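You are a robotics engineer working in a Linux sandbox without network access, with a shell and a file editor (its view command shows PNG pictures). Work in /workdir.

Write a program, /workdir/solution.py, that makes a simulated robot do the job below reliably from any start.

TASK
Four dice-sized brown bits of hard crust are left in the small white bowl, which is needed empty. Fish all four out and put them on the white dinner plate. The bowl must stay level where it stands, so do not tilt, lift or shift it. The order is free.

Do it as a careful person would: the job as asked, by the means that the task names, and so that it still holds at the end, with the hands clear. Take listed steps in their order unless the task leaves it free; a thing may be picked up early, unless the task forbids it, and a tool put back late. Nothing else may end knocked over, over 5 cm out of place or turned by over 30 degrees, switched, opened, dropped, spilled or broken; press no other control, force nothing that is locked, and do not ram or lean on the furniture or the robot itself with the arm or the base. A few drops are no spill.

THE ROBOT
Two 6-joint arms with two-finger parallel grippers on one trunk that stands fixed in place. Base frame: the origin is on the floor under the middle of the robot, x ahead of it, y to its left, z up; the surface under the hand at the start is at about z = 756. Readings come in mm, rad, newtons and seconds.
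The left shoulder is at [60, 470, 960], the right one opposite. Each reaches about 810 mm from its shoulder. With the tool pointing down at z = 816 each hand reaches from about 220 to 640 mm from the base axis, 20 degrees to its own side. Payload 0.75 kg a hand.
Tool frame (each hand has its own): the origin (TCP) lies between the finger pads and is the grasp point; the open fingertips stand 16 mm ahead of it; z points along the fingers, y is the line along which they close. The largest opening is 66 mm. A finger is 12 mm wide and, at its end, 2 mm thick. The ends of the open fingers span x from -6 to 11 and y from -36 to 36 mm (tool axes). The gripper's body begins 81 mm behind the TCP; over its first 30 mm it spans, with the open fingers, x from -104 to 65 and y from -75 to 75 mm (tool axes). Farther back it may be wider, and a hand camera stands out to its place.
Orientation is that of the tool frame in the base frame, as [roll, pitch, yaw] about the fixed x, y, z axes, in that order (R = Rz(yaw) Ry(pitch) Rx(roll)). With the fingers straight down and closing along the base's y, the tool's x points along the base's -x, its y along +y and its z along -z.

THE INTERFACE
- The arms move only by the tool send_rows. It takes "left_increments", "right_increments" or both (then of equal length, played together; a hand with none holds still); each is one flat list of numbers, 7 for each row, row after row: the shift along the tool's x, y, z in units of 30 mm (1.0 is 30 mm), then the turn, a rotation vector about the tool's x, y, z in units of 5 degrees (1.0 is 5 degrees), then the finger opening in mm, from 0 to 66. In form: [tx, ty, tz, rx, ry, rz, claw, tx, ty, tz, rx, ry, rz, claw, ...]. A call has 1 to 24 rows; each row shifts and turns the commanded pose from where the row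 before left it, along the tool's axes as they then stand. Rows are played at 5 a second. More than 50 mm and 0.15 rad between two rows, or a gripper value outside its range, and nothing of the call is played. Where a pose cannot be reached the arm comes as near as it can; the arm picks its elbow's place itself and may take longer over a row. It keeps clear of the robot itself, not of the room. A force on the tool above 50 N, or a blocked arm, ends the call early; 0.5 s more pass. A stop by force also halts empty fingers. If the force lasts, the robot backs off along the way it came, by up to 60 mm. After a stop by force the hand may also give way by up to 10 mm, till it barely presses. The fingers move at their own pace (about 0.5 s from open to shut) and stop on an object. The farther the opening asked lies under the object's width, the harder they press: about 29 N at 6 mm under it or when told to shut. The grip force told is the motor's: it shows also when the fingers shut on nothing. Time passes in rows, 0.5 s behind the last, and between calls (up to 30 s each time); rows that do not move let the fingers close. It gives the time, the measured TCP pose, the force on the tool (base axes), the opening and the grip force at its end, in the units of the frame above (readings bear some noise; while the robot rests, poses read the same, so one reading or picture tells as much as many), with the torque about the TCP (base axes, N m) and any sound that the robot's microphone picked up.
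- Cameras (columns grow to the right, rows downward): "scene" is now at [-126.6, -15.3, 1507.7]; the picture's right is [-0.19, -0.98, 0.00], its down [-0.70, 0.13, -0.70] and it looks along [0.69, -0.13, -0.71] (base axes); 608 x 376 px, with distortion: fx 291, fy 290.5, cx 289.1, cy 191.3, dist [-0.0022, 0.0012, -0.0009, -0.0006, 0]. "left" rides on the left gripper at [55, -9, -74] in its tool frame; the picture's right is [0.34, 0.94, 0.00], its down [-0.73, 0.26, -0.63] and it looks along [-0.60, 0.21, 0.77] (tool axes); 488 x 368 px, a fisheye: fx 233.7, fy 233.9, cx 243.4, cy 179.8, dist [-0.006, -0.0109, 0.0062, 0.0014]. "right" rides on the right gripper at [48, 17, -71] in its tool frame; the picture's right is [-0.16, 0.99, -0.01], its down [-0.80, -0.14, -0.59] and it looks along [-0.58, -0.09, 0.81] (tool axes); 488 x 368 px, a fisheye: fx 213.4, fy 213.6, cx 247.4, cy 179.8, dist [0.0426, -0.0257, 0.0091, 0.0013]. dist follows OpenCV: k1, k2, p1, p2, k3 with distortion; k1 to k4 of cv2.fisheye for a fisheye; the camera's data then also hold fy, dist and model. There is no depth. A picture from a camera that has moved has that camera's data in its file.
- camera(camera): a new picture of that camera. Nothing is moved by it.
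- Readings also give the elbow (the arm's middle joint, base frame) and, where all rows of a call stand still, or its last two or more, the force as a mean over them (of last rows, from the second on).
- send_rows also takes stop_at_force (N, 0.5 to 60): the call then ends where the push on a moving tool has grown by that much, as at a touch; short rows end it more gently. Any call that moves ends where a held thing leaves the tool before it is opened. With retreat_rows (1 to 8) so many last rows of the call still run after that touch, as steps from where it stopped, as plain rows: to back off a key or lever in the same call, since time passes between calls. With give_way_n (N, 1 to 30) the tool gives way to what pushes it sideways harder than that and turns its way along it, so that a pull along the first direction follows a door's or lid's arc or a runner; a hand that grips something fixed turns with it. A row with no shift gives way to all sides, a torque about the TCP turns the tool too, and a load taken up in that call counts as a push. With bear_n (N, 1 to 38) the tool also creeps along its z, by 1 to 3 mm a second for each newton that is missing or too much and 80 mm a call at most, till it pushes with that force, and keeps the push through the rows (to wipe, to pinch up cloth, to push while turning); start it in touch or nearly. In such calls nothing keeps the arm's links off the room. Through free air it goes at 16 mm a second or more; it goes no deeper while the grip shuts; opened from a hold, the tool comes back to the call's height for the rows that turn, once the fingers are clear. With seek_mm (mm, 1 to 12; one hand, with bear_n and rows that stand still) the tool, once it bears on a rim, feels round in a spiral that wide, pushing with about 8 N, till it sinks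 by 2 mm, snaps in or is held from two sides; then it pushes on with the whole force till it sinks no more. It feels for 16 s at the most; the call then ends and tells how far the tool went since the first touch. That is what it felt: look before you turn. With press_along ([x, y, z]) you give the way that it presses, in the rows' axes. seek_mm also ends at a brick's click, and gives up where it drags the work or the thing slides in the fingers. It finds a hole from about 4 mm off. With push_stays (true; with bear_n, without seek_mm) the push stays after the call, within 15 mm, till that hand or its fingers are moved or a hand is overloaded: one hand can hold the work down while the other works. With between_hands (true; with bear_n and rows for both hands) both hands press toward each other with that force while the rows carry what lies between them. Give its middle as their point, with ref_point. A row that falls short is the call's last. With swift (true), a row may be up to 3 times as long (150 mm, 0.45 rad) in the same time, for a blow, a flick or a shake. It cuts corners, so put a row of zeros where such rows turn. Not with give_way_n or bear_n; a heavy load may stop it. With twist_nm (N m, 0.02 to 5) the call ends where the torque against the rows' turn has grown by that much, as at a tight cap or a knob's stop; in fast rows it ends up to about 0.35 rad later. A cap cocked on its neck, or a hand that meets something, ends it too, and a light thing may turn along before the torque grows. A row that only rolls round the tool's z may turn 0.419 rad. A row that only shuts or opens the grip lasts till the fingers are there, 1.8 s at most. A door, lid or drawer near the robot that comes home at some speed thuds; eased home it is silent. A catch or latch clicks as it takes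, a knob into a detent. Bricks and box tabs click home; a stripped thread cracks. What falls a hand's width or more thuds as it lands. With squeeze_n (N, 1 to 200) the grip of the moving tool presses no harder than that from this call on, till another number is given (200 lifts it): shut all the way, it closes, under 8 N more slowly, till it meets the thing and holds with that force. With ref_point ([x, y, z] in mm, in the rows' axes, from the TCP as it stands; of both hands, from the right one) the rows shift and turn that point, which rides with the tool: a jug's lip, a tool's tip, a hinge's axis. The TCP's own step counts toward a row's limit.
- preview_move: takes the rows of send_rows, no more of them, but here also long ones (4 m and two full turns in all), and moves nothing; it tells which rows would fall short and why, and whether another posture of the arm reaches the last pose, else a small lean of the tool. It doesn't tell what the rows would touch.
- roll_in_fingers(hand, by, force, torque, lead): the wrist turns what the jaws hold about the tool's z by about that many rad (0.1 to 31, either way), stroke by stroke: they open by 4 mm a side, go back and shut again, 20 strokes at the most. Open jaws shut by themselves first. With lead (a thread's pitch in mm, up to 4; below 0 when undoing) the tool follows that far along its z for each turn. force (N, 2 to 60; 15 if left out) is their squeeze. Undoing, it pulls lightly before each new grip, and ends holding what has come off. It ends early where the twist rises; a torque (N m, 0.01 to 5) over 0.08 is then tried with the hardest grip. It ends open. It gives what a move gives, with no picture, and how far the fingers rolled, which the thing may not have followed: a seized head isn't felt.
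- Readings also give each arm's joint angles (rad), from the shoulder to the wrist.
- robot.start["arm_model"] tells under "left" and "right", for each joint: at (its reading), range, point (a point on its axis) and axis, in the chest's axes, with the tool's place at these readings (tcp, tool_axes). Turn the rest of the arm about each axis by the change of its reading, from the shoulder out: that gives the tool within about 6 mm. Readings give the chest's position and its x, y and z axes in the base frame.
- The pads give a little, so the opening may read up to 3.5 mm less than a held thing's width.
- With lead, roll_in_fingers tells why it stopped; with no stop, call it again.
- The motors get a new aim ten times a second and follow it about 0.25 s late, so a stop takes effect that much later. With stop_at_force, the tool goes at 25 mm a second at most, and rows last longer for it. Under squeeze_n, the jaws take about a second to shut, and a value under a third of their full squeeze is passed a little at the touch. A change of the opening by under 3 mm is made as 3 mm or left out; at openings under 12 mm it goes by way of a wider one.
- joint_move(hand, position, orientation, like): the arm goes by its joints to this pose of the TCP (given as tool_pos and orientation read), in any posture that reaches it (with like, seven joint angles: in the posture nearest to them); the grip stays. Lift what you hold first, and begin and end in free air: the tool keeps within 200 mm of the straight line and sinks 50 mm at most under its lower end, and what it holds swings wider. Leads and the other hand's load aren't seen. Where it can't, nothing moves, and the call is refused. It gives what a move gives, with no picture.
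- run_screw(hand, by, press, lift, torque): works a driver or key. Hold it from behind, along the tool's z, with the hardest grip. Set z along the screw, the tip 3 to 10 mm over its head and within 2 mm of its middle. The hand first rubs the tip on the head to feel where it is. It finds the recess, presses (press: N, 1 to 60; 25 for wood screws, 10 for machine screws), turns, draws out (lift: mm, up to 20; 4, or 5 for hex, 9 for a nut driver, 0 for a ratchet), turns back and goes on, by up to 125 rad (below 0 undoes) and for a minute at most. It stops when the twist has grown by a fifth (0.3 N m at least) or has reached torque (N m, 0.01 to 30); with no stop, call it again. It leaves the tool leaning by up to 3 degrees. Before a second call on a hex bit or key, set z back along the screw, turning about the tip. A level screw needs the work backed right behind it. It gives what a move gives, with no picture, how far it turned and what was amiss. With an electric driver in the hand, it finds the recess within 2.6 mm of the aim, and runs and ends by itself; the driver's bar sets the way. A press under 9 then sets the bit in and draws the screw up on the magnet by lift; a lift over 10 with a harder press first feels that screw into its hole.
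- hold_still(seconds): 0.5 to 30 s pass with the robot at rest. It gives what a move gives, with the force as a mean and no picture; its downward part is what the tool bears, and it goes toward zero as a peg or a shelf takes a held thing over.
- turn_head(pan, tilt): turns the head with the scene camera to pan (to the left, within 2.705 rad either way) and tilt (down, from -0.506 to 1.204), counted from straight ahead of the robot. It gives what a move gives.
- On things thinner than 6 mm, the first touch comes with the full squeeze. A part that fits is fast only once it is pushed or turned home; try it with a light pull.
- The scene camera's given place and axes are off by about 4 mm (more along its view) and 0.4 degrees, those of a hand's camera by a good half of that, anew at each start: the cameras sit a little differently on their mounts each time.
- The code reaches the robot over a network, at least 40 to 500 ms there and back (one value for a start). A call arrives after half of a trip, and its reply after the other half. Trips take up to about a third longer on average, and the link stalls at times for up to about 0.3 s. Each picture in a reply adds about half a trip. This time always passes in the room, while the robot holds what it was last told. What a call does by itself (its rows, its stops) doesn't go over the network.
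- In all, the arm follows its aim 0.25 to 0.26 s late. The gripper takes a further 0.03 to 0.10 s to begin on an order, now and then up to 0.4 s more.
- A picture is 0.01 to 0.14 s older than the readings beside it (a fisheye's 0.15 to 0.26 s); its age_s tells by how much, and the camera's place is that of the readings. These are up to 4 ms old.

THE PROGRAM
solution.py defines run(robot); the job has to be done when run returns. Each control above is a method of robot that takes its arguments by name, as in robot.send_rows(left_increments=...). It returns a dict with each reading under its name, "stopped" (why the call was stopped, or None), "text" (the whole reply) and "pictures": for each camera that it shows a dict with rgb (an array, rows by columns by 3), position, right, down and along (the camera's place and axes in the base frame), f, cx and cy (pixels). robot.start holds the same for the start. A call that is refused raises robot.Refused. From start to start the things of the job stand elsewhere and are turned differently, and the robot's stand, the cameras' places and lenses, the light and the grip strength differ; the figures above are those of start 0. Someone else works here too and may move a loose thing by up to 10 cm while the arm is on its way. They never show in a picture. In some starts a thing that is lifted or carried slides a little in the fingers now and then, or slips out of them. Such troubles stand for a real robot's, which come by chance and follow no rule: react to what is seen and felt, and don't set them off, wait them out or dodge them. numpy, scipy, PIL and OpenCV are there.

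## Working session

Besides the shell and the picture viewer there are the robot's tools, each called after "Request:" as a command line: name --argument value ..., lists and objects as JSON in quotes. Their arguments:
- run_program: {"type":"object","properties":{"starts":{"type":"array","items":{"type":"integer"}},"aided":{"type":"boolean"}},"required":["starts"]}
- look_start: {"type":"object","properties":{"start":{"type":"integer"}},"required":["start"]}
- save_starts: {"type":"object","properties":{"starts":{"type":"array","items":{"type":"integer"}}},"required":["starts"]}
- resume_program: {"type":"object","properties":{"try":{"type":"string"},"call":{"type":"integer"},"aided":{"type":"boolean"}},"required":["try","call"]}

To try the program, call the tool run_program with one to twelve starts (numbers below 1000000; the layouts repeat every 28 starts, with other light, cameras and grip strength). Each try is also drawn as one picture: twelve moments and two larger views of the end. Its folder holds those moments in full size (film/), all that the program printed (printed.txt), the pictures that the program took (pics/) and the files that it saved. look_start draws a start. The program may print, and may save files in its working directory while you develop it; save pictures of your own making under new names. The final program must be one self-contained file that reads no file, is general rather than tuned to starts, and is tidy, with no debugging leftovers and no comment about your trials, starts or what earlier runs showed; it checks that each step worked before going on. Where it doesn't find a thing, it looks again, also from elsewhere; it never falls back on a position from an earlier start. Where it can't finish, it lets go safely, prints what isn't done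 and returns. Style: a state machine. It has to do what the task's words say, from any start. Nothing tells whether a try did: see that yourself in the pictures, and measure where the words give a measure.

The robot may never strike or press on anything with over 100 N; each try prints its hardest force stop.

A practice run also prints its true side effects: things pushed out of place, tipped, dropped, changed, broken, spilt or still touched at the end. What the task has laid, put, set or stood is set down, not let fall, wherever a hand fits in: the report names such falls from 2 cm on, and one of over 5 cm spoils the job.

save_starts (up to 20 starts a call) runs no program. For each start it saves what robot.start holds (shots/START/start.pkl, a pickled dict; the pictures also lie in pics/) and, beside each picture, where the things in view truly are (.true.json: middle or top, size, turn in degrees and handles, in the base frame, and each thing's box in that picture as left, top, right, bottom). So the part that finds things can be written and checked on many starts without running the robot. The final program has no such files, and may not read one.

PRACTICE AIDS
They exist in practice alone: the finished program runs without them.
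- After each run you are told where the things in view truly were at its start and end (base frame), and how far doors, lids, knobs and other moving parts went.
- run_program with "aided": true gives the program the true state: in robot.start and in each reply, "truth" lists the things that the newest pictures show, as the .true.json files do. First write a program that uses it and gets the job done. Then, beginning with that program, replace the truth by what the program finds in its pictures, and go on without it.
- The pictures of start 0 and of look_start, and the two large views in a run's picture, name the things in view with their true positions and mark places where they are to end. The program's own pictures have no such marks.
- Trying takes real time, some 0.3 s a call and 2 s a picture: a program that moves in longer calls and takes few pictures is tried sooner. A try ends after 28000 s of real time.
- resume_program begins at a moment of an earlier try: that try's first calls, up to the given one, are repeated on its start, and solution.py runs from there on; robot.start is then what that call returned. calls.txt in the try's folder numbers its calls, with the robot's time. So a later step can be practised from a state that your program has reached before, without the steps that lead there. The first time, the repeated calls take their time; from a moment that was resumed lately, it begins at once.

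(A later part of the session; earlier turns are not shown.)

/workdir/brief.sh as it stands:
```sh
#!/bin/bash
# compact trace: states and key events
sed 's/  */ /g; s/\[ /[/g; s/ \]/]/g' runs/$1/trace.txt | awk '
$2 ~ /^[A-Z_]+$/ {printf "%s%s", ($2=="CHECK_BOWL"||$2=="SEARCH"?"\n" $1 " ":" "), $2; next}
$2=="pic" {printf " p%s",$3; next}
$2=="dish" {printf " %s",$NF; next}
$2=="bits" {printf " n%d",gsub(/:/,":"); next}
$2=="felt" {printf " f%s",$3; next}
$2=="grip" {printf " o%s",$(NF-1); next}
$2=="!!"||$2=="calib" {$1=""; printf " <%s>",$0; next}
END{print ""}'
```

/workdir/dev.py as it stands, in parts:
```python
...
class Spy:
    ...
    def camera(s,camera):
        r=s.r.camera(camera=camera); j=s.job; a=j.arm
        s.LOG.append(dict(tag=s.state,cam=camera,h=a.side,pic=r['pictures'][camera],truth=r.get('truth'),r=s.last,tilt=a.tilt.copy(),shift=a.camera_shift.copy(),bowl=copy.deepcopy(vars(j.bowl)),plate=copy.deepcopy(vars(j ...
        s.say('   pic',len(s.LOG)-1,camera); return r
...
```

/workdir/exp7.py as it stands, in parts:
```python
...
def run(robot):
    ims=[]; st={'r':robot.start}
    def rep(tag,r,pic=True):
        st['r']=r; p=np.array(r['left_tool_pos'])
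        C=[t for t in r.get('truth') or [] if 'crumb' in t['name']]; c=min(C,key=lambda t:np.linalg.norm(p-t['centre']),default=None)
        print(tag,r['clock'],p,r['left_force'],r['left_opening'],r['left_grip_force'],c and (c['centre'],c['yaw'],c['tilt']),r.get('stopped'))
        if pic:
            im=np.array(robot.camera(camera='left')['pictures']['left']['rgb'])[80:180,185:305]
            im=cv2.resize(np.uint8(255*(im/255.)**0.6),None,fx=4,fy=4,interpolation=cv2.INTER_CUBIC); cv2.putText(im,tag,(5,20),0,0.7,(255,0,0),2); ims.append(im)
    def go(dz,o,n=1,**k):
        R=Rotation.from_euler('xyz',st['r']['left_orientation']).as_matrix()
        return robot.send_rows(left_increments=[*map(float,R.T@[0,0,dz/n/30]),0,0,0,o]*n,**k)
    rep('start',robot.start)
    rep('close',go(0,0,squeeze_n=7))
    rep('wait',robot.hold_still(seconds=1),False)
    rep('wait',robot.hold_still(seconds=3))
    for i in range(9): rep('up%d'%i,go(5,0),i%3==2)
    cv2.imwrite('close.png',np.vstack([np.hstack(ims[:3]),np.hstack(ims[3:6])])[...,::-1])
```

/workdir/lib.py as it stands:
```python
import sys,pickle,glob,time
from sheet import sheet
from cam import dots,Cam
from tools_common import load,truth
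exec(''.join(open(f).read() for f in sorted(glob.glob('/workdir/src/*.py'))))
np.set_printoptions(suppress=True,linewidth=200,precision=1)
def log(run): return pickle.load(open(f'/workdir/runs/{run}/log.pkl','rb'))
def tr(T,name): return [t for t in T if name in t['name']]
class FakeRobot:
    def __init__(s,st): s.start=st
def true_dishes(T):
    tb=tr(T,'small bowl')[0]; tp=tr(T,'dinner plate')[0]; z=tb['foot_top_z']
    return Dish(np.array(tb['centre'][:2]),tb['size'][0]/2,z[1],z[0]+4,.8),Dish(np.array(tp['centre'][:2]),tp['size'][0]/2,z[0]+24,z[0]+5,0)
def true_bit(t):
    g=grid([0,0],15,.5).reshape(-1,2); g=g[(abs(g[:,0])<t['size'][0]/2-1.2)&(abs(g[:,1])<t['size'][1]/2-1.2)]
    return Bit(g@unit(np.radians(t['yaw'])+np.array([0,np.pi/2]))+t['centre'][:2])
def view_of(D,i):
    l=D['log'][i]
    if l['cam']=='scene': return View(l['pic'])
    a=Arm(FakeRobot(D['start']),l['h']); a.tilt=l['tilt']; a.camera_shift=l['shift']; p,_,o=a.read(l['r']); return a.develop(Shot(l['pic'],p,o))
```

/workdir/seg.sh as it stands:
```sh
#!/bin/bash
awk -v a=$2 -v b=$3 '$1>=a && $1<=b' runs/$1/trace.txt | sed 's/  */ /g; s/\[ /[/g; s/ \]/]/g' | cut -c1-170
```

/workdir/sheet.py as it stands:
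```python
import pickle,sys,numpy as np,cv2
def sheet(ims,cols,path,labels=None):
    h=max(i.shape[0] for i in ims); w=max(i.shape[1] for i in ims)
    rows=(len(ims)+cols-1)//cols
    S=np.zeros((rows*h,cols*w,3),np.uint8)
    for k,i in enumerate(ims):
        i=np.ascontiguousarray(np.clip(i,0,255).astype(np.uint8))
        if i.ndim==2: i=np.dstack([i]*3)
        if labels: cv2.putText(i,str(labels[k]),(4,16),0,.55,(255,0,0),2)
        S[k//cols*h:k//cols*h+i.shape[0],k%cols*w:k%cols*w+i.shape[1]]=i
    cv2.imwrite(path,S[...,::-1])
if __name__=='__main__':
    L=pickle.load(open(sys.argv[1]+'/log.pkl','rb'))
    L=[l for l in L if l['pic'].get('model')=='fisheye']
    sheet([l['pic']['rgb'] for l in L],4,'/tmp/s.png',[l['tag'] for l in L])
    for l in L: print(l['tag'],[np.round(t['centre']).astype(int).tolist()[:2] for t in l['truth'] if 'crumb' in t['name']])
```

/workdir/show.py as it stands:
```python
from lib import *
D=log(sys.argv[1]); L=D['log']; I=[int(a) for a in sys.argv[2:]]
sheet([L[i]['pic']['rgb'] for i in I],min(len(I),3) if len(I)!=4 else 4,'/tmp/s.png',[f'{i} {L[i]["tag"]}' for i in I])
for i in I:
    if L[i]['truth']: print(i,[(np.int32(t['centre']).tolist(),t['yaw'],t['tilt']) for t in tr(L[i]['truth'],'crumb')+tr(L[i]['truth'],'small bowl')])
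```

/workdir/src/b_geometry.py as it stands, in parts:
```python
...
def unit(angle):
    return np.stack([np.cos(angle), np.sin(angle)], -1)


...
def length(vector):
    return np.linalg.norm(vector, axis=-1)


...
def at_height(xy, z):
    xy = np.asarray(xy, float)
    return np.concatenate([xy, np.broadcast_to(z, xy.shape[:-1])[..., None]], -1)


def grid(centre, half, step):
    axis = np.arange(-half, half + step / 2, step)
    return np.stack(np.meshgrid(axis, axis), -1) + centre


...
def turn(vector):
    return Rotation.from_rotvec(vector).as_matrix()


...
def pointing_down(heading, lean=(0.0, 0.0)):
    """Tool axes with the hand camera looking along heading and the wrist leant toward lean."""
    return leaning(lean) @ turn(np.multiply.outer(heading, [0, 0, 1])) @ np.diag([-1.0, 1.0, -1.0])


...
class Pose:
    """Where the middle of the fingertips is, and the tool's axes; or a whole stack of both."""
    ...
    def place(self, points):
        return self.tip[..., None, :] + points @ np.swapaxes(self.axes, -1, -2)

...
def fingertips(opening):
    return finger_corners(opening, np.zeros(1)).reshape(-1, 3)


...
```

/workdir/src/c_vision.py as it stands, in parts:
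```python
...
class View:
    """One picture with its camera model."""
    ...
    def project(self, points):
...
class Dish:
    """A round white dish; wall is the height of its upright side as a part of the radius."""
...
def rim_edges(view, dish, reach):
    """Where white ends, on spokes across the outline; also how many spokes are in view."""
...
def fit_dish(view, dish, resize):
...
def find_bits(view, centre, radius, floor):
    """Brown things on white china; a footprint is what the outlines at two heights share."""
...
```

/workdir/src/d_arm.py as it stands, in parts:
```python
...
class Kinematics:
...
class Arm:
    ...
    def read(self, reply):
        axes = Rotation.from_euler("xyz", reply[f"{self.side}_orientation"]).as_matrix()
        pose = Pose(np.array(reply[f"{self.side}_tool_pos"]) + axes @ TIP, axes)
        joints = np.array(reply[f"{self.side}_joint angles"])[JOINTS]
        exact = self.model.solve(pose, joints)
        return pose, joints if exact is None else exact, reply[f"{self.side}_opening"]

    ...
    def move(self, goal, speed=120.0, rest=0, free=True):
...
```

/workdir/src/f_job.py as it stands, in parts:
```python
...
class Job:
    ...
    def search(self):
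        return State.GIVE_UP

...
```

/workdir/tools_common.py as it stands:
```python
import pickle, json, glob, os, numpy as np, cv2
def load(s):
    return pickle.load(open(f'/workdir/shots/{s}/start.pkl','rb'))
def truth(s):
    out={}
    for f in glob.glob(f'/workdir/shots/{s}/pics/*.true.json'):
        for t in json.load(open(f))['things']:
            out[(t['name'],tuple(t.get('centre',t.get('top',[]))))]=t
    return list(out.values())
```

View /workdir/runs/012_start10/close.png

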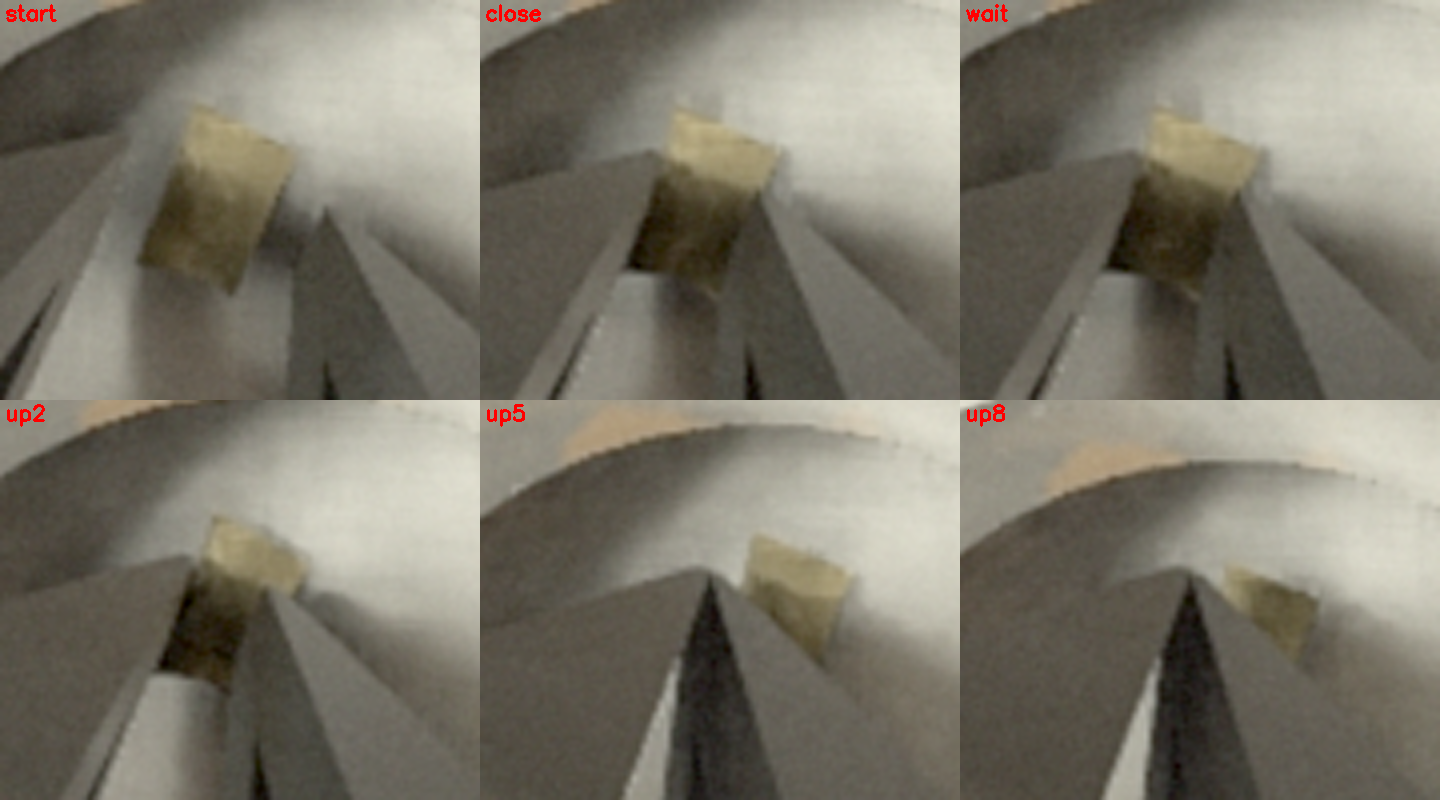

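```bash
cd /workdir && python3 - <<'EOF'
s=open('exp7.py').read()
i=s.index("    rep('start'")
s=s[:i]+'''    rep('start',robot.start)
    rep('close',go(0,0,squeeze_n=2))
    rep('wait',robot.hold_still(seconds=2))
    for i in range(6): rep('up%d'%i,go(7,0),i%2==1)
    cv2.imwrite('close.png',np.vstack([np.hstack(ims[:3]),np.hstack(ims[3:6])])[...,::-1])
'''
open('solution.py','w').write(s)
EOF
```

```text
(no output)
```

Request:
resume_program --try "011_start10" --call 236 --aided true

```text
start 10: the program ran to its end; ended at 306 s after 14 calls; force stops 0; side effects: the hand isn't clear of crust crumb; picture: runs/013_start10/film.png
truly, at the start (base frame, mm): crumb of crust middle [424.0, 44.0, 774.0], turned 72.0 degrees; dinner plate middle [644.0, 142.0, 778.0], turned 1.0 degrees; crumb of crust middle [428.0, 80.0, 774.0], turned -74.0 degrees; crumb of crust middle [387.0, 32.0, 774.0], turned -13.0 degrees; crumb of crust middle [382.0, 74.0, 773.0], turned -67.0 degrees; small bowl middle [414.0, 58.0, 795.0], turned 88.0 degrees; badge press lever middle [563.0, -53.0, 883.0], turned to -0.0 degrees (shut 0.0, open 21.0); nail polish cap middle [496.0, -221.0, 822.0], turned -76.0 degrees; nail polish bottle middle [496.0, -221.0, 789.0], turned -76.0 degrees; badge blank middle [546.0, -177.0, 770.0], turned -95.0 degrees; badge press middle [606.0, -59.0, 836.0], turned -98.0 degrees; gel polish cap middle [599.0, -255.0, 822.0], turned -95.0 degrees; top coat cap middle [565.0, -302.0, 822.0], turned -95.0 degrees; eraser middle [416.0, 367.0, 771.0], turned 137.0 degrees; badge blank middle [628.0, -185.0, 770.0], turned -81.0 degrees; gel polish bottle middle [599.0, -255.0, 789.0], turned -95.0 degrees
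truly, at the end (base frame, mm): crumb of crust middle [622.0, 159.0, 776.0], turned 86.0 degrees; dinner plate middle [644.0, 142.0, 778.0], turned 1.0 degrees; crumb of crust middle [609.0, 150.0, 775.0], turned 122.0 degrees; crumb of crust middle [386.0, 80.0, 773.0], turned -63.0 degrees; small bowl middle [416.0, 54.0, 795.0], turned 90.0 degrees; badge press lever middle [563.0, -53.0, 883.0], turned to -0.0 degrees (shut 0.0, open 21.0); blank coaster middle [494.0, 284.0, 769.0], turned 110.0 degrees; badge press middle [606.0, -59.0, 836.0], turned -98.0 degrees; badge blank middle [546.0, -177.0, 770.0], turned -95.0 degrees; nail polish bottle middle [496.0, -221.0, 789.0], turned -76.0 degrees; nail polish cap middle [496.0, -221.0, 822.0], turned -76.0 degrees; desk top drawer middle [561.0, 275.0, 594.0], slid to 0.0 (shut 0.0, open 447.0); badge blank middle [628.0, -185.0, 770.0], turned -81.0 degrees; top coat cap middle [565.0, -302.0, 822.0], turned -95.0 degrees; label maker z key middle [549.0, -417.0, 801.0], slid to -0.0 (shut 0.0, open 2.0); crumpled paper middle [367.0, 445.0, 788.0], turned 125.0 degrees
truly, parts that move: badge press lever turns from 0 (shut) to 21 (open) degrees: -0 at the start, -0 to -0 on the way, -0 at the end; desk top drawer slides from 0 (shut) to 447 (open) mm: 0 at the start, 0 to 0 on the way, 0 at the end; label maker z key slides from 0 (shut) to 2 (open) mm: -0 at the start, -0 to -0 on the way, -0 at the end; heat press start button slides from 0 (shut) to 2 (open) mm: -0 at the start, -0 to -0 on the way, -0 at the end
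start 294.1 [394.   68.  789.4] [-0.2, -0.3, 4.9] 21.6 0.1 ([384.0, 72.0, 773.0], -65.0, 0) None
close 296.4 [394.   68.8 788. ] [4.7, -7.0, 6.3] 11.0 2.4 ([385.0, 73.0, 773.0], -63.0, 0) None
wait 299.3 [394.   68.8 788. ] [5.2, -6.6, 6.2] 11.0 2.7 ([385.0, 73.0, 773.0], -63.0, 0) None
up0 300.3 [393.5  69.5 788.3] [-1.1, 0.9, 0.7] 10.8 2.5 ([385.0, 74.0, 774.0], -64.0, 1) None
up1 301.2 [392.5  71.  788.6] [10.6, -14.2, -3.3] 10.8 2.2 ([383.0, 75.0, 774.0], -63.0, 2) None
up2 302.2 [391.   73.  789.5] [19.6, -23.1, -6.3] 10.3 1.3 ([383.0, 77.0, 773.0], -62.0, 0) None
up3 304.0 [390.4  73.5 798.2] [-10.9, 12.0, 0.3] 0.0 14.4 ([386.0, 80.0, 773.0], -63.0, 0) stopped in row 1 (left hand): the held thing left the tool; the commanded pose is now the measured one
up4 305.1 [390.2  74.3 801.4] [-9.2, 11.8, -1.8] 0.0 15.2 ([386.0, 80.0, 773.0], -63.0, 0) None
up5 305.9 [389.1  75.8 802.3] [6.9, -9.4, -5.1] 0.0 15.4 ([386.0, 80.0, 773.0], -63.0, 0) None
```

```bash
cd /workdir && python3 - <<'EOF'
from lib import *
D=log('011_start2'); st=D['start']
for t in tr(D['log'][-1]['truth'],'crumb'): print(t)
keep={k:st[k] for k in ('arm_model','chest position','chest axes')}
src=''.join(open(f).read() for f in sorted(glob.glob('src/*.py')))
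open('solution.py','w').write(src+f'''
KEEP={keep!r}
class R:
    def __init__(s,r): s.r=r; s.start={{**KEEP,**r.start}}
    def __getattr__(s,n): return getattr(s.r,n)
def run(robot):
    import pickle
    arm=Arm(R(robot),'right'); out=[]
    for c,hs in [((503,-283),(-68,-20)),((467,-282),(10,-70)),((510,-314),(-96,-6)),((473,-314),(-125,-42))]:
        for h in np.radians(hs):
            p=Pose(at_height(c-12*unit(h),795),pointing_down(h,-0.8*unit(h)))
            try:
                arm.move(p.at(850)); arm.move(p,60,rest=2)
                r=robot.camera(camera='right'); out.append((c,h,r['pictures']['right'],r['truth']))
                arm.move(p.at(850))
            except Interrupted as e: print(c,h,e)
    pickle.dump(out,open('side.pkl','wb'))
''')
EOF
```

```text
{'name': 'crumb of crust', 'centre': [473.0, -314.0, 773.0], 'size': [18.0, 12.0, 8.0], 'yaw': -132.0, 'tilt': 0, 'foot_top_z': [769.0, 777.0]}
{'name': 'crumb of crust', 'centre': [503.0, -283.0, 773.0], 'size': [20.0, 12.0, 8.0], 'yaw': -68.0, 'tilt': 0, 'foot_top_z': [769.0, 777.0]}
{'name': 'crumb of crust', 'centre': [467.0, -282.0, 773.0], 'size': [21.0, 11.0, 8.0], 'yaw': 19.0, 'tilt': 0, 'foot_top_z': [769.0, 777.0]}
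{'name': 'crumb of crust', 'centre': [510.0, -314.0, 773.0], 'size': [18.0, 12.0, 9.0], 'yaw': 84.0, 'tilt': 0, 'foot_top_z': [769.0, 777.0]}
```

Request:
resume_program --try "011_start2" --call 176 --aided true

```text
start 2: the program ran to its end; ended at 327 s after 34 calls; force stops 0; side effects: none; picture: runs/014_start2/film.png
truly, at the start (base frame, mm): crumb of crust middle [323.0, -163.0, 771.0], turned -130.0 degrees; dinner plate middle [482.0, -306.0, 775.0], turned 41.0 degrees; crumb of crust middle [341.0, -118.0, 771.0], turned -13.0 degrees; crumb of crust middle [288.0, -136.0, 770.0], turned -80.0 degrees; crumb of crust middle [315.0, -94.0, 771.0], turned 114.0 degrees; small bowl middle [320.0, -124.0, 791.0], turned 70.0 degrees; nail polish cap middle [205.0, -525.0, 819.0], turned -137.0 degrees; gel polish cap middle [235.0, -572.0, 819.0], turned -137.0 degrees; nail polish bottle middle [205.0, -525.0, 786.0], turned -137.0 degrees; top coat cap middle [188.0, -584.0, 819.0], turned -136.0 degrees; badge blank middle [234.0, -456.0, 767.0], turned -81.0 degrees; gel polish bottle middle [235.0, -572.0, 786.0], turned -137.0 degrees; top coat bottle middle [188.0, -584.0, 786.0], turned -136.0 degrees; badge press lever middle [373.0, -442.0, 880.0], turned to -0.0 degrees (shut 0.0, open 21.0); badge blank middle [316.0, -528.0, 767.0], turned -153.0 degrees; press-on nail stand middle [260.0, -644.0, 776.0], turned -140.0 degrees
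truly, at the end (base frame, mm): crumb of crust middle [473.0, -314.0, 773.0], turned -132.0 degrees; dinner plate middle [484.0, -305.0, 775.0], turned 41.0 degrees; crumb of crust middle [503.0, -283.0, 773.0], turned -68.0 degrees; crumb of crust middle [467.0, -282.0, 773.0], turned 19.0 degrees; crumb of crust middle [510.0, -314.0, 773.0], turned 84.0 degrees; small bowl middle [317.0, -126.0, 791.0], turned 68.0 degrees; badge press lever middle [373.0, -442.0, 880.0], turned to -0.0 degrees (shut 0.0, open 21.0); heat press start button middle [605.0, -407.0, 780.0], slid to -0.0 (shut 0.0, open 2.0); badge press middle [402.0, -473.0, 833.0], turned -137.0 degrees; gold bangle middle [688.0, -238.0, 767.0], turned -137.0 degrees; blank coaster middle [467.0, -59.0, 766.0], turned 37.0 degrees; silver ring middle [509.0, -531.0, 766.0], turned -137.0 degrees; badge blank middle [316.0, -528.0, 767.0], turned -153.0 degrees; badge blank middle [234.0, -456.0, 767.0], turned -81.0 degrees; heat press platen middle [709.0, -453.0, 821.0], turned to -0.0 degrees (shut 0.0, open 80.0); eraser middle [547.0, -27.0, 768.0], turned -73.0 degrees
truly, parts that move: badge press lever turns from 0 (shut) to 21 (open) degrees: -0 at the start, -0 to -0 on the way, -0 at the end; label maker z key slides from 0 (shut) to 2 (open) mm: -0 at the start, -0 to -0 on the way, -0 at the end; record player record player speed dial turns from 0 (shut) to 120 (open) degrees: 0 at the start, 0 to 0 on the way, 0 at the end; music keyboard high b key slides from 0 (shut) to 6 (open) mm: -0 at the start, -0 to -0 on the way, -0 at the end; record player platter turns from 0 (shut) to 360 (open) degrees: 0 at the start, 0 to 0 on the way, 0 at the end; record player tone arm turns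 from 0 (shut) to 40 (open) degrees: 0 at the start, 0 to 0 on the way, 0 at the end; music keyboard high a key slides from 0 (shut) to 6 (open) mm: -0 at the start, -0 to -0 on the way, -0 at the end; desk top drawer slides from 0 (shut) to 447 (open) mm: 0 at the start, 0 to 0 on the way, 0 at the end
```

```bash
cd /workdir && python3 - <<'EOF'
from lib import *
out=pickle.load(open('runs/014_start2/side.pkl','rb')); ims=[];lab=[]
for c,h,pic,T in out:
    v=View(pic); P=np.array([*c,773.]); d=P-v.position; dist=length(d); d/=dist
    r=np.cross(d,[0,0,1]); r/=length(r); dn=np.cross(d,r)
    g=grid([0,0],24,0.125)[40:-40]; px=v.project(P+g[...,:1]*r+g[...,1:]*dn).astype(np.float32)
    im=cv2.remap(np.array(pic['rgb']),px[...,0],px[...,1],cv2.INTER_LANCZOS4); ims.append(im); lab.append(f'{c} h{np.degrees(h):.0f} el{np.degrees(np.arcsin(-d[2])):.0f}')
sheet(ims,4,'/tmp/s.png',lab)
EOF
```

```text
(no output)
```

View /tmp/s.png

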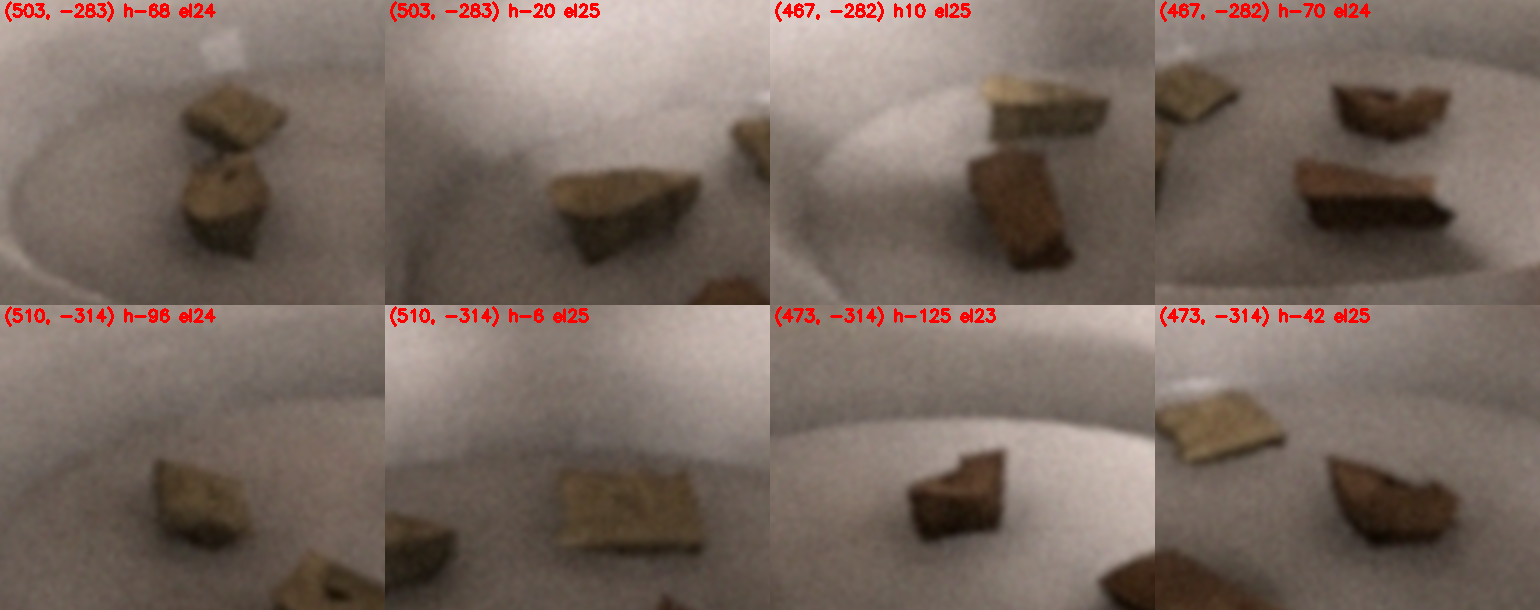

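```bash
cd /workdir && cat t_pnp.py | head -40; grep -n -B6 'RECOVER' runs/011_start10/trace.txt | sed 's/  */ /g' | sed -n 40,56p | cut -c1-150; python3 - <<'EOF'
from lib import *
D=log('011_start10'); K=Kinematics(D['start'],'left'); np.set_printoptions(precision=2); print(K.limits,K.shoulder,K.reach,K.hand_length)
EOF
```

```text
from lib import *
import copy
ims=[]
for run in sys.argv[1:]:
  L,H,e=hand_views(run); print(run,e)
  tb=tr(L[0],'bowl')[0]; R=tb['size'][0]/2; foot,rim=tb['foot_top_z']; cb=np.array(tb['centre'][:2]); tp=tr(L[0],'plate')[0]; RP=tp['size'][0]/2; cp=np.array(tp['centre'][:2]); zp=tp['foot_top_z'][1]
  sh=np.array([60,470 if L[0]['h']=='left' else -470])
  for l in H:
    v0=l['v']; P=l['P']; cam=Cam(l['pic'])
    def moved(x):
        v=copy.copy(v0); Q=turn(x[3:]); v.position=P.tip+x[:3]+Q@(v0.position-P.tip); v.axes=Q@v0.axes; return v
    x=np.zeros(6)
    for it in range(3):
        v=moved(x); obs=[]; pts=[]
        for c,r,z,w in((cb,R,rim,.8),(cp,RP,zp,0)):
            F=find_dishes(v,Dish(None,r,z,w),grid(c,50 if it==0 else 15,5).reshape(-1,2),.07)
            if F and F[0].quality>.3:
                p,s,_,_=rim_edges(v,F[0],4); p=p[s==1]; u=at_height(p,z)-v.position; obs.append((u@v.axes,c,r,z))
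                if w:
                    d={}; B=find_bits(v,F[0].xy,60,foot+4,d)
                    for t in tr(l,'crumb'):
                        if not B: continue
                        b=min(B,key=lambda b:np.linalg.norm(b.xy-F[0].xy+c-t['centre'][:2]))
                        if np.linalg.norm(b.xy-F[0].xy+c-t['centre'][:2])<10: pts.append(((at_height(b.xy,foot+8)-v.position)@v.axes,t['centre']))
                    if it==2 and l['tag'] in('lo','hi'):
                        im=d['rgb'].copy(); im[d['mask']&~ndimage.binary_erosion(d['mask'])]=(0,255,0)
                        for t in tr(l,'crumb'):
                            bx=cv2.boxPoints((tuple((np.array(t['centre'][:2])-F[0].xy+60)*2),(t['size'][0]*2,t['size'][1]*2),t['yaw'])); cv2.polylines(im,[np.int32(bx)],True,(255,0,0))
                        if l is H[2] or l is H[6]: ims+= [cv2.resize(im,None,fx=1.5,fy=1.5),cv2.resize(d["brown"]*400+50,None,fx=1.5,fy=1.5)]
        def res(x):
            v=moved(x); out=[x[:3]/10,x[3:]/.1]
            for u,c,r,z in obs:
                d=u@v.axes.T; p=v.position+d*((z-v.position[2])/d[:,2])[:,None]; out.append((np.linalg.norm(p[:,:2]-c,axis=1)-r)*150/np.linalg.norm(p-v.position,axis=1))
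            for u,c in pts:
                d=v.axes@u; p=v.position+d*(c[2]-v.position[2])/d[2]; out.append((p[:2]-c[:2])*1.5)
            return np.concatenate(out)
        x=least_squares(res,x,loss='cauchy',x_scale=[1,1,1,.01,.01,.01]).x
    u=P.tip[:2]-sh; rad=np.arctan2(u[1],u[0]); A=turn([0,0,rad]); head=np.arctan2(-P.axes[1,0],-P.axes[0,0])
    print('%6s'%l['tag'],'h%4.0f'%np.degrees(head-rad),len(obs),len(pts),'arm:',x[:3]@A,np.degrees(x[3:])@A,' tool:',x[:3]@P.axes,np.degrees(x[3:])@P.axes)
sheet(ims,4,'/tmp/s.png')
277- 214.2 grip [385.2 76.6 848.1] [0.1, 0.0, 3.3] ([384, 72, 773], -65.0, 0, 19) [[417.0, 53.0]] o 24.2 0.1
278: 214.2 RECOVER
--
291- 223.3 pic 27 left
292- 223.3 dish [422.1 51.7] R69.7 q0.55
293- 223.3 bits [386.7 22.9]:179 [387.6 75.4]:189
294- 223.3 plan [387.6 75.4] [387.8 75.4 772.1] h-66 l[20.1 8.6] o24 a1 room 3.6 head 56 $13.4
295- 223.3 ALIGN
296- 225.2 grip [385.7 76.5 847.1] [5.8, -7.3, 4.0] ([384, 72, 773], -65.0, 0, 19) [[417.0, 53.0]] o 24.2 0.1
297: 225.2 RECOVER
--
312- 236.0 pic 29 left
313- 236.0 dish [421.8 51.7] R69.7 q0.50
314- 236.0 bits [386.4 23.2]:175 [387.3 75.7]:193
315- 236.0 plan [387.3 75.7] [387.5 75.6 772.1] h-65 l[20.1 8.6] o24 a1 room 3.6 head 56 $13.4
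316- 236.0 ALIGN
317- 237.9 grip [387. 80. 842.9] [7.7, -9.1, 3.6] ([384, 72, 773], -65.0, 0, 19) [[417.0, 53.0]] o 24.0 0.1
[[-3.05  3.05]
 [-1.82  1.22]
 [ 0.03  3.11]
 [-3.05  3.05]
 [-1.83  2.2 ]
 [-3.05  3.05]] [ 60.  469.9 959.9] 596.4255535053138 215.7349725042341
```

```bash
cd /workdir && cat > t_pnp2.py <<'EOF'
from lib import *
import copy,re
for run in sys.argv[1:]:
  D=log(run); L=D['log']; print(run)
  T=open(f'runs/{run}/trace.txt').read()
  for i,l in enumerate(L):
    if l['tag'] not in('ALIGN','APPROACH') or (i>16 and l['tag']!='ALIGN'): continue
    v0=view_of(D,i); a=Arm(FakeRobot(D['start']),l['h']); a.tilt=l['tilt']; a.reading,_,o=a.read(l['r']); P=a.pose
    tb=tr(l['truth'],'small bowl')[0]; R=tb['size'][0]/2; foot,rim=tb['foot_top_z']; cb=np.array(tb['centre'][:2])
    C=[t for t in tr(l['truth'],'crumb') if length(t['centre'][:2]-cb)<R]; floor=C[0]['foot_top_z'][0]
    b=Dish(**l['bowl']); b=fit_dish(v0,b,False); p,s,_=rim_edges(v0,b,4); U=(at_height(p[s==1],b.rim)-v0.position)@v0.axes
    pts=[]
    for bit in find_bits(v0,b.xy,58,b.floor):
        t=min(C,key=lambda t:length(bit.xy-b.xy+cb-t['centre'][:2]))
        if length(bit.xy-b.xy+cb-t['centre'][:2])<8: pts.append(((at_height(bit.xy,b.floor+4)-v0.position)@v0.axes,t['centre']))
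    def res(x):
        Q=turn(x[3:]); pos=P.tip+x[:3]+Q@(v0.position-P.tip); A=Q@v0.axes; out=[x[:3]/20,x[3:]/.1]
        d=U@A.T; q=pos+d*((rim-1.5-pos[2])/d[:,2])[:,None]; out.append(length(q[:,:2]-cb)-R-0.3)
        for u,c in pts:
            d=A@u; q=pos+d*(c[2]+1-pos[2])/d[2]; out.append((q[:2]-c[:2])*1.5)
        return np.concatenate(out)
    x=least_squares(res,np.r_[cb-b.xy,0,0,0,0],loss='soft_l1',x_scale=[1,1,1,.01,.01,.01]).x
    Pt=Pose(P.tip+x[:3],turn(x[3:])@P.axes); fr=unit(P.heading+np.array([0,np.pi/2]))
    m=re.search(rf'pic {i} \w+\n[^\n]*\n[^\n]*GRASP\n(?:[^\n]*(?:move|creep)[^\n]*\n)*?[^\n]*creep_down \[([^\]]*)\][^\n]*\n[^\n]*felt',T)
    low=''
    if m: z=float(m.group(1).split()[2]); c=Pt.at(z+x[2]).place(fingertips(o))[:,2]-floor; low=f'at touch: fingers {c[:4].min():.1f} {c[4:].min():.1f}'
    print(i,l['tag'][:3],len(U),len(pts),'h%.0f'%np.degrees(P.heading),'off',x[:3],'lean',np.degrees(fr@P.lean),'true',np.degrees(fr@Pt.lean),low)
EOF
python3 t_pnp2.py 011_start10 011_start1 011_start2 | grep -v 'ALI.*\] $'
```

```text
011_start10
7 APP 90 4 h152 off [-3.9 -4.7 -1.1] lean [ 8.4 -0. ] true [7.9 0.4] 
8 ALI 54 2 h153 off [-3.5 -4.6  0.2] lean [8.7 0.2] true [8.8 0.4] at touch: fingers -1.2 -1.4
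13 APP 85 3 h-148 off [-4.3 -4.6 -2.5] lean [17.5  2.6] true [17.2  2.4] 
14 ALI 61 3 h-143 off [-4.2 -4.9 -2.3] lean [17.3  2.7] true [16.9  3. ] at touch: fingers 0.8 -1.1
16 APP 76 2 h56 off [-0.8 -3.3 -0. ] lean [22.6 -2.2] true [22.1 -2.7] 
17 ALI 61 2 h56 off [ 0.1 -3.5 -0.6] lean [25.8 -2.9] true [23.8 -4.8] at touch: fingers -3.2 0.1
20 ALI 53 1 h41 off [-1.4 -3.7 -1.3] lean [25.7 -0.2] true [24.3 -1.4] at touch: fingers -3.3 -2.3
23 ALI 50 1 h-65 off [-3.2 -4.2 -3.3] lean [19.8  5.7] true [18.9  6.9] at touch: fingers 1.4 -1.5
37 ALI 50 1 h-64 off [-3.8 -4.4 -3.3] lean [19.4  5.6] true [18.4  6.7] at touch: fingers 1.1 -1.5
44 ALI 46 1 h-64 off [-3.5 -4.4 -3. ] lean [19.9  5.6] true [18.5  6.5] at touch: fingers 1.7 -1.1
47 ALI 42 1 h-69 off [-3.5 -4.6 -4.3] lean [20.   5.7] true [18.4  6.2] at touch: fingers 0.5 -2.2
50 ALI 44 1 h-74 off [-3.8 -5.  -4.1] lean [16.3  5.5] true [14.8  5.9] at touch: fingers 0.7 -2.2
61 ALI 43 1 h-74 off [-3.3 -4.6 -4.6] lean [19.7  2.6] true [18.2  2.9] at touch: fingers -0.6 -2.0
64 ALI 42 1 h-73 off [-3.  -4.9 -4.5] lean [19.8  0.1] true [18.9  0.8] at touch: fingers -1.7 -2.0
67 ALI 43 1 h-79 off [-3.4 -5.6 -4.4] lean [17.3  0.1] true [15.8  0.6] at touch: fingers -2.2 -2.5
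70 ALI 51 1 h33 off [-1.3 -4.2 -1.3] lean [22.7  2.6] true [21.7  1.1] at touch: fingers -2.0 -2.4
011_start1
7 APP 91 4 h99 off [ 0.6 -4.1  0.3] lean [2.9 0.2] true [ 0.4 -1.5] 
8 ALI 35 1 h84 off [-2.4 -2.1  1.1] lean [2.8 0.2] true [-2.6 -1. ] at touch: fingers 1.2 1.7
13 APP 77 3 h3 off [-1.4 -6.5  0.2] lean [19.9  0. ] true [20.2 -0.9] 
14 ALI 57 3 h4 off [-1.2 -4.1 -1. ] lean [20.2  0. ] true [20.5  0.7] at touch: fingers -0.3 -0.4
32 ALI 46 1 h-121 off [-7.5  4.2 -2.4] lean [17.1  3.2] true [17.4  7.1] at touch: fingers 5.4 1.9
38 ALI 52 1 h169 off [-0.4  5.7  0.1] lean [23.  3.] true [21.7  7.1] at touch: fingers 5.7 2.0
41 ALI 12 1 h-6 off [ 1.9 10.2 -1.6] lean [-28.7  -2.8] true [-26.4  -5.2] at touch: fingers 2.1 3.8
44 ALI 38 1 h174 off [-0.6  8.8 -0.7] lean [28.5  3.3] true [27.2  7.2] at touch: fingers 4.6 2.2
011_start2
7 APP 88 4 h152 off [ 0.4 -0.4 -0.8] lean [8.6 2.7] true [8.4 3.8] 
8 ALI 61 3 h157 off [0.5 1.  1. ] lean [11.6  3. ] true [11.6  6.3] at touch: fingers 2.4 -0.6
13 APP 73 2 h108 off [-0.1  2.9 -3.2] lean [-17.1   0.3] true [-17.6  -2.1] 
14 ALI 19 0 h108 off [-4.1  1.  -2.1] lean [-14.2   0.1] true [-12.4  -0. ] at touch: fingers -0.7 -0.7
23 ALI 62 2 h-107 off [-2.4  2.1 -3.1] lean [14.5 -3.2] true [13.4 -2.6] at touch: fingers -2.2 -0.8
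29 ALI 53 1 h99 off [3.1 1.6 1.4] lean [25.7 -0.2] true [25.9  0.3] at touch: fingers -0.9 -1.0
```

```bash
cd /workdir && python3 - <<'EOF'
from lib import *
import json
rs=[];al=[]
for s in range(40):
    T={}
    for f in glob.glob(f'shots/{s}/**/*.true.json',recursive=True):
        j=json.load(open(f)); j=j if isinstance(j,list) else next(v for v in j.values() if isinstance(v,list) and v and isinstance(v[0],dict))
        for t in j: T[(t['name'],tuple(t.get('centre',())))]=t
    T=list(T.values()); b=tr(T,'small bowl')
    if not b: continue
    b=b[0]; c=np.array(b['centre'][:2]); p=tr(T,'dinner plate')
    C=sorted(tr(T,'crumb'),key=lambda t:t['size'][0]/t['size'][1])
    d=lambda q:[int(length(np.array(q[:2])-[60,y])) for y in(470,-470)]
    if s<28: print(s,'R',b['size'][0]/2,'bowl',d(c),'plate',p and d(p[0]['centre']),*[f"{t['size'][0]:.0f}x{t['size'][1]:.0f}x{t['size'][2]:.0f}" for t in C[:1]],[int(length(t['centre'][:2]-c)) for t in C],max([t['tilt'] for t in C],default=0))
EOF
```

```text
0 R 72.0 bowl [527, 549] plate [583, 805] 17x12x8 [25, 26, 22, 30] 0
1 R 67.0 bowl [364, 1113] plate [569, 1334] 18x12x8 [36, 33, 18] 0
2 R 65.5 bowl [648, 432] plate [883, 452] 18x12x8 [39, 30, 21, 34] 0
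3 R 69.5 bowl [1225, 412] plate [1480, 647] 18x12x7 [26, 22, 41, 37] 0
4 R 74.0 bowl [633, 495] plate [902, 561] 18x12x7 [26, 37, 29, 35] 0
5 R 68.5 bowl [425, 686] plate [574, 825] 18x12x8 [36, 20, 37, 34] 0
6 R 69.5 bowl [485, 686] plate [624, 847] 19x13x8 [25, 38, 21, 19] 0
7 R 66.5 bowl [437, 638] plate [589, 760] 18x12x8 [33, 20, 19, 21] 0
8 R 68.0 bowl [522, 715] plate [690, 866] 19x13x8 [33, 33, 26, 20] 0
9 R 67.0 bowl [441, 1257] plate [644, 1488] 18x12x8 [28, 32] 0
10 R 68.5 bowl [543, 635] plate [669, 845] 19x13x7 [35, 17, 26, 37] 0
11 R 68.0 bowl [473, 662] plate [631, 843] 18x12x8 [38, 21, 31, 37] 0
12 R 70.5 bowl [741, 367] plate [964, 489] 18x12x8 [36, 23, 23, 37] 0
14 R 68.0 bowl [432, 744] plate [584, 914] 18x12x8 [38, 22, 35, 34] 0
15 R 65.0 bowl [434, 707] plate [604, 878] 19x13x8 [31, 38, 32, 20] 0
16 R 67.5 bowl [451, 721] plate [597, 914] 17x11x8 [36, 25, 37, 34] 0
17 R 68.5 bowl [416, 690] plate [519, 856] 17x12x8 [31, 33, 24, 41] 0
18 R 68.5 bowl [388, 706] plate [580, 835] 17x11x8 [30, 16, 27, 37] 0
19 R 68.5 bowl [482, 648] plate [543, 903] 18x12x7 [18, 18, 34, 24] 0
20 R 65.5 bowl [421, 727] plate [604, 896] 17x11x8 [24, 40, 31, 31] 0
21 R 66.0 bowl [471, 633] plate [583, 885] 19x13x8 [29, 28, 39, 31] 0
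22 R 68.0 bowl [521, 591] plate [596, 819] 19x13x8 [31, 32, 21, 31] 0
23 R 74.0 bowl [428, 682] plate [619, 806] 18x12x8 [25, 35, 21, 18] 0
24 R 72.0 bowl [484, 632] plate [597, 916] 19x13x8 [35, 18, 30, 33] 0
25 R 74.0 bowl [699, 438] plate [937, 539] 18x12x8 [29, 17, 25, 35] 0
26 R 74.0 bowl [418, 691] plate [588, 931] 17x11x8 [23, 38, 17, 34] 0
27 R 73.0 bowl [432, 638] plate [566, 815] 19x13x9 [30, 38, 17, 29] 0
```

```bash
cd /workdir && ./brief.sh 011_start1 | cut -c1-200; ./seg.sh 011_start1 222 249 | grep -v creep; python3 show.py 011_start1 19 20 38 41
```

```text
 LOCATE p0 q1.00 q0.97 SURVEY p1 o0.0 p2 p3 q1.00 o65.9 p4 p5 q1.00 q1.00 q1.00 q1.00 q1.00 q1.00 q1.00 q1.00 < calib True [1.4 6.2] [-0.4 3.4 -1.1] [402.4 590.7] R 67.6 rim 813.7 floor 764.1>
13.8 CHECK_BOWL p6 q1.00 n4 APPROACH p7 q0.56 n4 ALIGN o25.9 p8 n3 GRASP f-1.7 o10.1 G CARRY p9 q1.00 SET_DOWN p10 f-0.1 o20.9 CHECK_PLATE p11 q1.00 n1
61.0 CHECK_BOWL p12 q0.90 n3 APPROACH p13 q1.00 n3 ALIGN o33.1 p14 n3 GRASP f0.3 o15.5 G CARRY p15 q1.00 SET_DOWN p16 f2.5 o26.3 CHECK_PLATE p17 q1.00 n2
101.0 CHECK_BOWL p18 q1.00 n2 APPROACH p19 None
112.7 CHECK_BOWL p20 q0.67 n2 APPROACH p21 None
118.3 CHECK_BOWL p22 q0.75 n2 APPROACH p23 None
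123.9 CHECK_BOWL p24 q0.83 n2 APPROACH p25 None
129.4 CHECK_BOWL p26 q0.83 n2 APPROACH p27 None
135.0 CHECK_BOWL p28 q0.82 n2 APPROACH p29 None
140.6 CHECK_BOWL p30 q0.82 n2 APPROACH p31 q0.48 n1 ALIGN o29.2 p32 n1 GRASP f4.9 o10.1 G CARRY p33 q1.00 SET_DOWN p34 f2.7 o20.9 CHECK_PLATE p35 q1.00 n3
182.7 CHECK_BOWL p36 q0.94 n1 APPROACH p37 q0.99 n1 ALIGN o31.7 p38 n1 GRASP f2.5 o3.2 G
210.2 CHECK_BOWL p39 q1.00 n1 APPROACH p40 q0.92 n1 ALIGN o22.0 p41 n1 GRASP f3.5 o0.0 G
246.8 CHECK_BOWL p42 q0.95 n1 APPROACH p43 q0.98 n1 ALIGN o23.0 p44 n1 GRASP f3.1 o6.1 G CARRY p45 q1.00 SET_DOWN p46 f4.2 o17.6 CHECK_PLATE p47 q1.00 n4
289.4 CHECK_BOWL p48 q0.99 n0 CHECK_PLATE p49 q1.00 n4 WITHDRAW
 222.8 move [455.5 592.3 835.7] h-1 l[-28.6 -0.] err [-0.2 0.7 0.7] F [3.4, 0.4, 7.7] o 65.9
 222.8 pic 40 left
 222.8 dish [408.2 581.8] R67.6 q0.92
 222.8 bits [455.6 581.]:113
 222.8 plan [455.6 581.] [456.1 580.8 765.6] h-6 l[-28.6 -2.9] o22 a12 room 3.2 head 135 $8.1
 222.8 ALIGN
 224.5 grip [455. 593.4 835.7] [1.8, -0.7, 5.0] ([454, 591, 766], 20.0, 0, 17) [[404.0, 590.0]] o 22.0 0.1
 225.4 move [456.1 580.8 825.7] h-6 l[-28.6 -2.9] err [0.1 0.4 -0.2] F [2.2, 1.9, 7.4] o 22.0
 227.0 move [456.1 580.8 791.6] h-6 l[-28.6 -2.9] err [-0.2 -1.5 0.1] F [1.7, 2.1, 5.6] o 22.0
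 227.0 pic 41 left
 227.0 bits [455.1 580.5]:105
 227.0 GRASP
 228.5 move [455.6 580.3 770.6] h-6 l[-28.6 -2.9] err [-1.2 0.4 -0.] F [-1.9, 0.7, 4.0] o 22.0
 230.1 felt 3.5
 231.3 move [455.6 580.3 784.3] h-6 l[-28.6 -2.9] err [-4. -1. -3.2] F [7.2, 1.6, -7.7] o 22.0
 232.3 move [455.6 580.3 774.3] h-6 l[-28.6 -2.9] err [1.2 0.7 0.3] F [-10.4, -2.0, 6.3] o 22.0
 238.9 move [455.6 580.3 788.3] h-6 l[-28.6 -2.9] err [-0.9 1. -1.2] F [10.7, 1.9, -10.5] o 22.0
 240.0 move [455.6 580.3 774.3] h-6 l[-28.6 -2.9] err [-0.7 -0.4 0.4] F [-5.3, 2.2, 5.7] o 22.0
 244.8 grip [455.4 581.5 770.5] [-4.8, -1.7, 3.4] ([483, 588, 766], 33.0, 0, 17) [[434.0, 588.0]] o 0.0 25.7
 246.8 move [455.4 581.5 835.7] h-6 l[-28.2 -3.5] err [-0.8 0.3 -1.1] F [-1.1, 0.7, -11.8] o 0.0
 246.8 G 227s l-29,-3 o22 room4 $8 c17x11 a-26 r50 felt+3.5 z+0.9 e-0,-0 rise+0.5 o0.0>0.0 g26 a-39 t0 bowl 4+26 20s State.CHECK_BOWL
 246.8 CHECK_BOWL
19 [([542, 804, 768], 121.0, 0), ([403, 622, 766], 52.0, 0), ([522, 776, 768], -74.0, 0), ([443, 590, 766], 86.0, 0), ([403, 590, 787], 144.0, 0)]
20 [([403, 622, 766], 52.0, 0), ([443, 590, 766], 86.0, 0), ([403, 590, 787], 144.0, 0)]
38 [([541, 747, 768], -72.0, 0), ([522, 777, 768], -74.0, 0), ([443, 590, 766], 87.0, 0), ([403, 590, 787], 145.0, 0)]
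41 [([542, 804, 768], 121.0, 0), ([454, 591, 766], 20.0, 0), ([404, 590, 787], 145.0, 0)]
```

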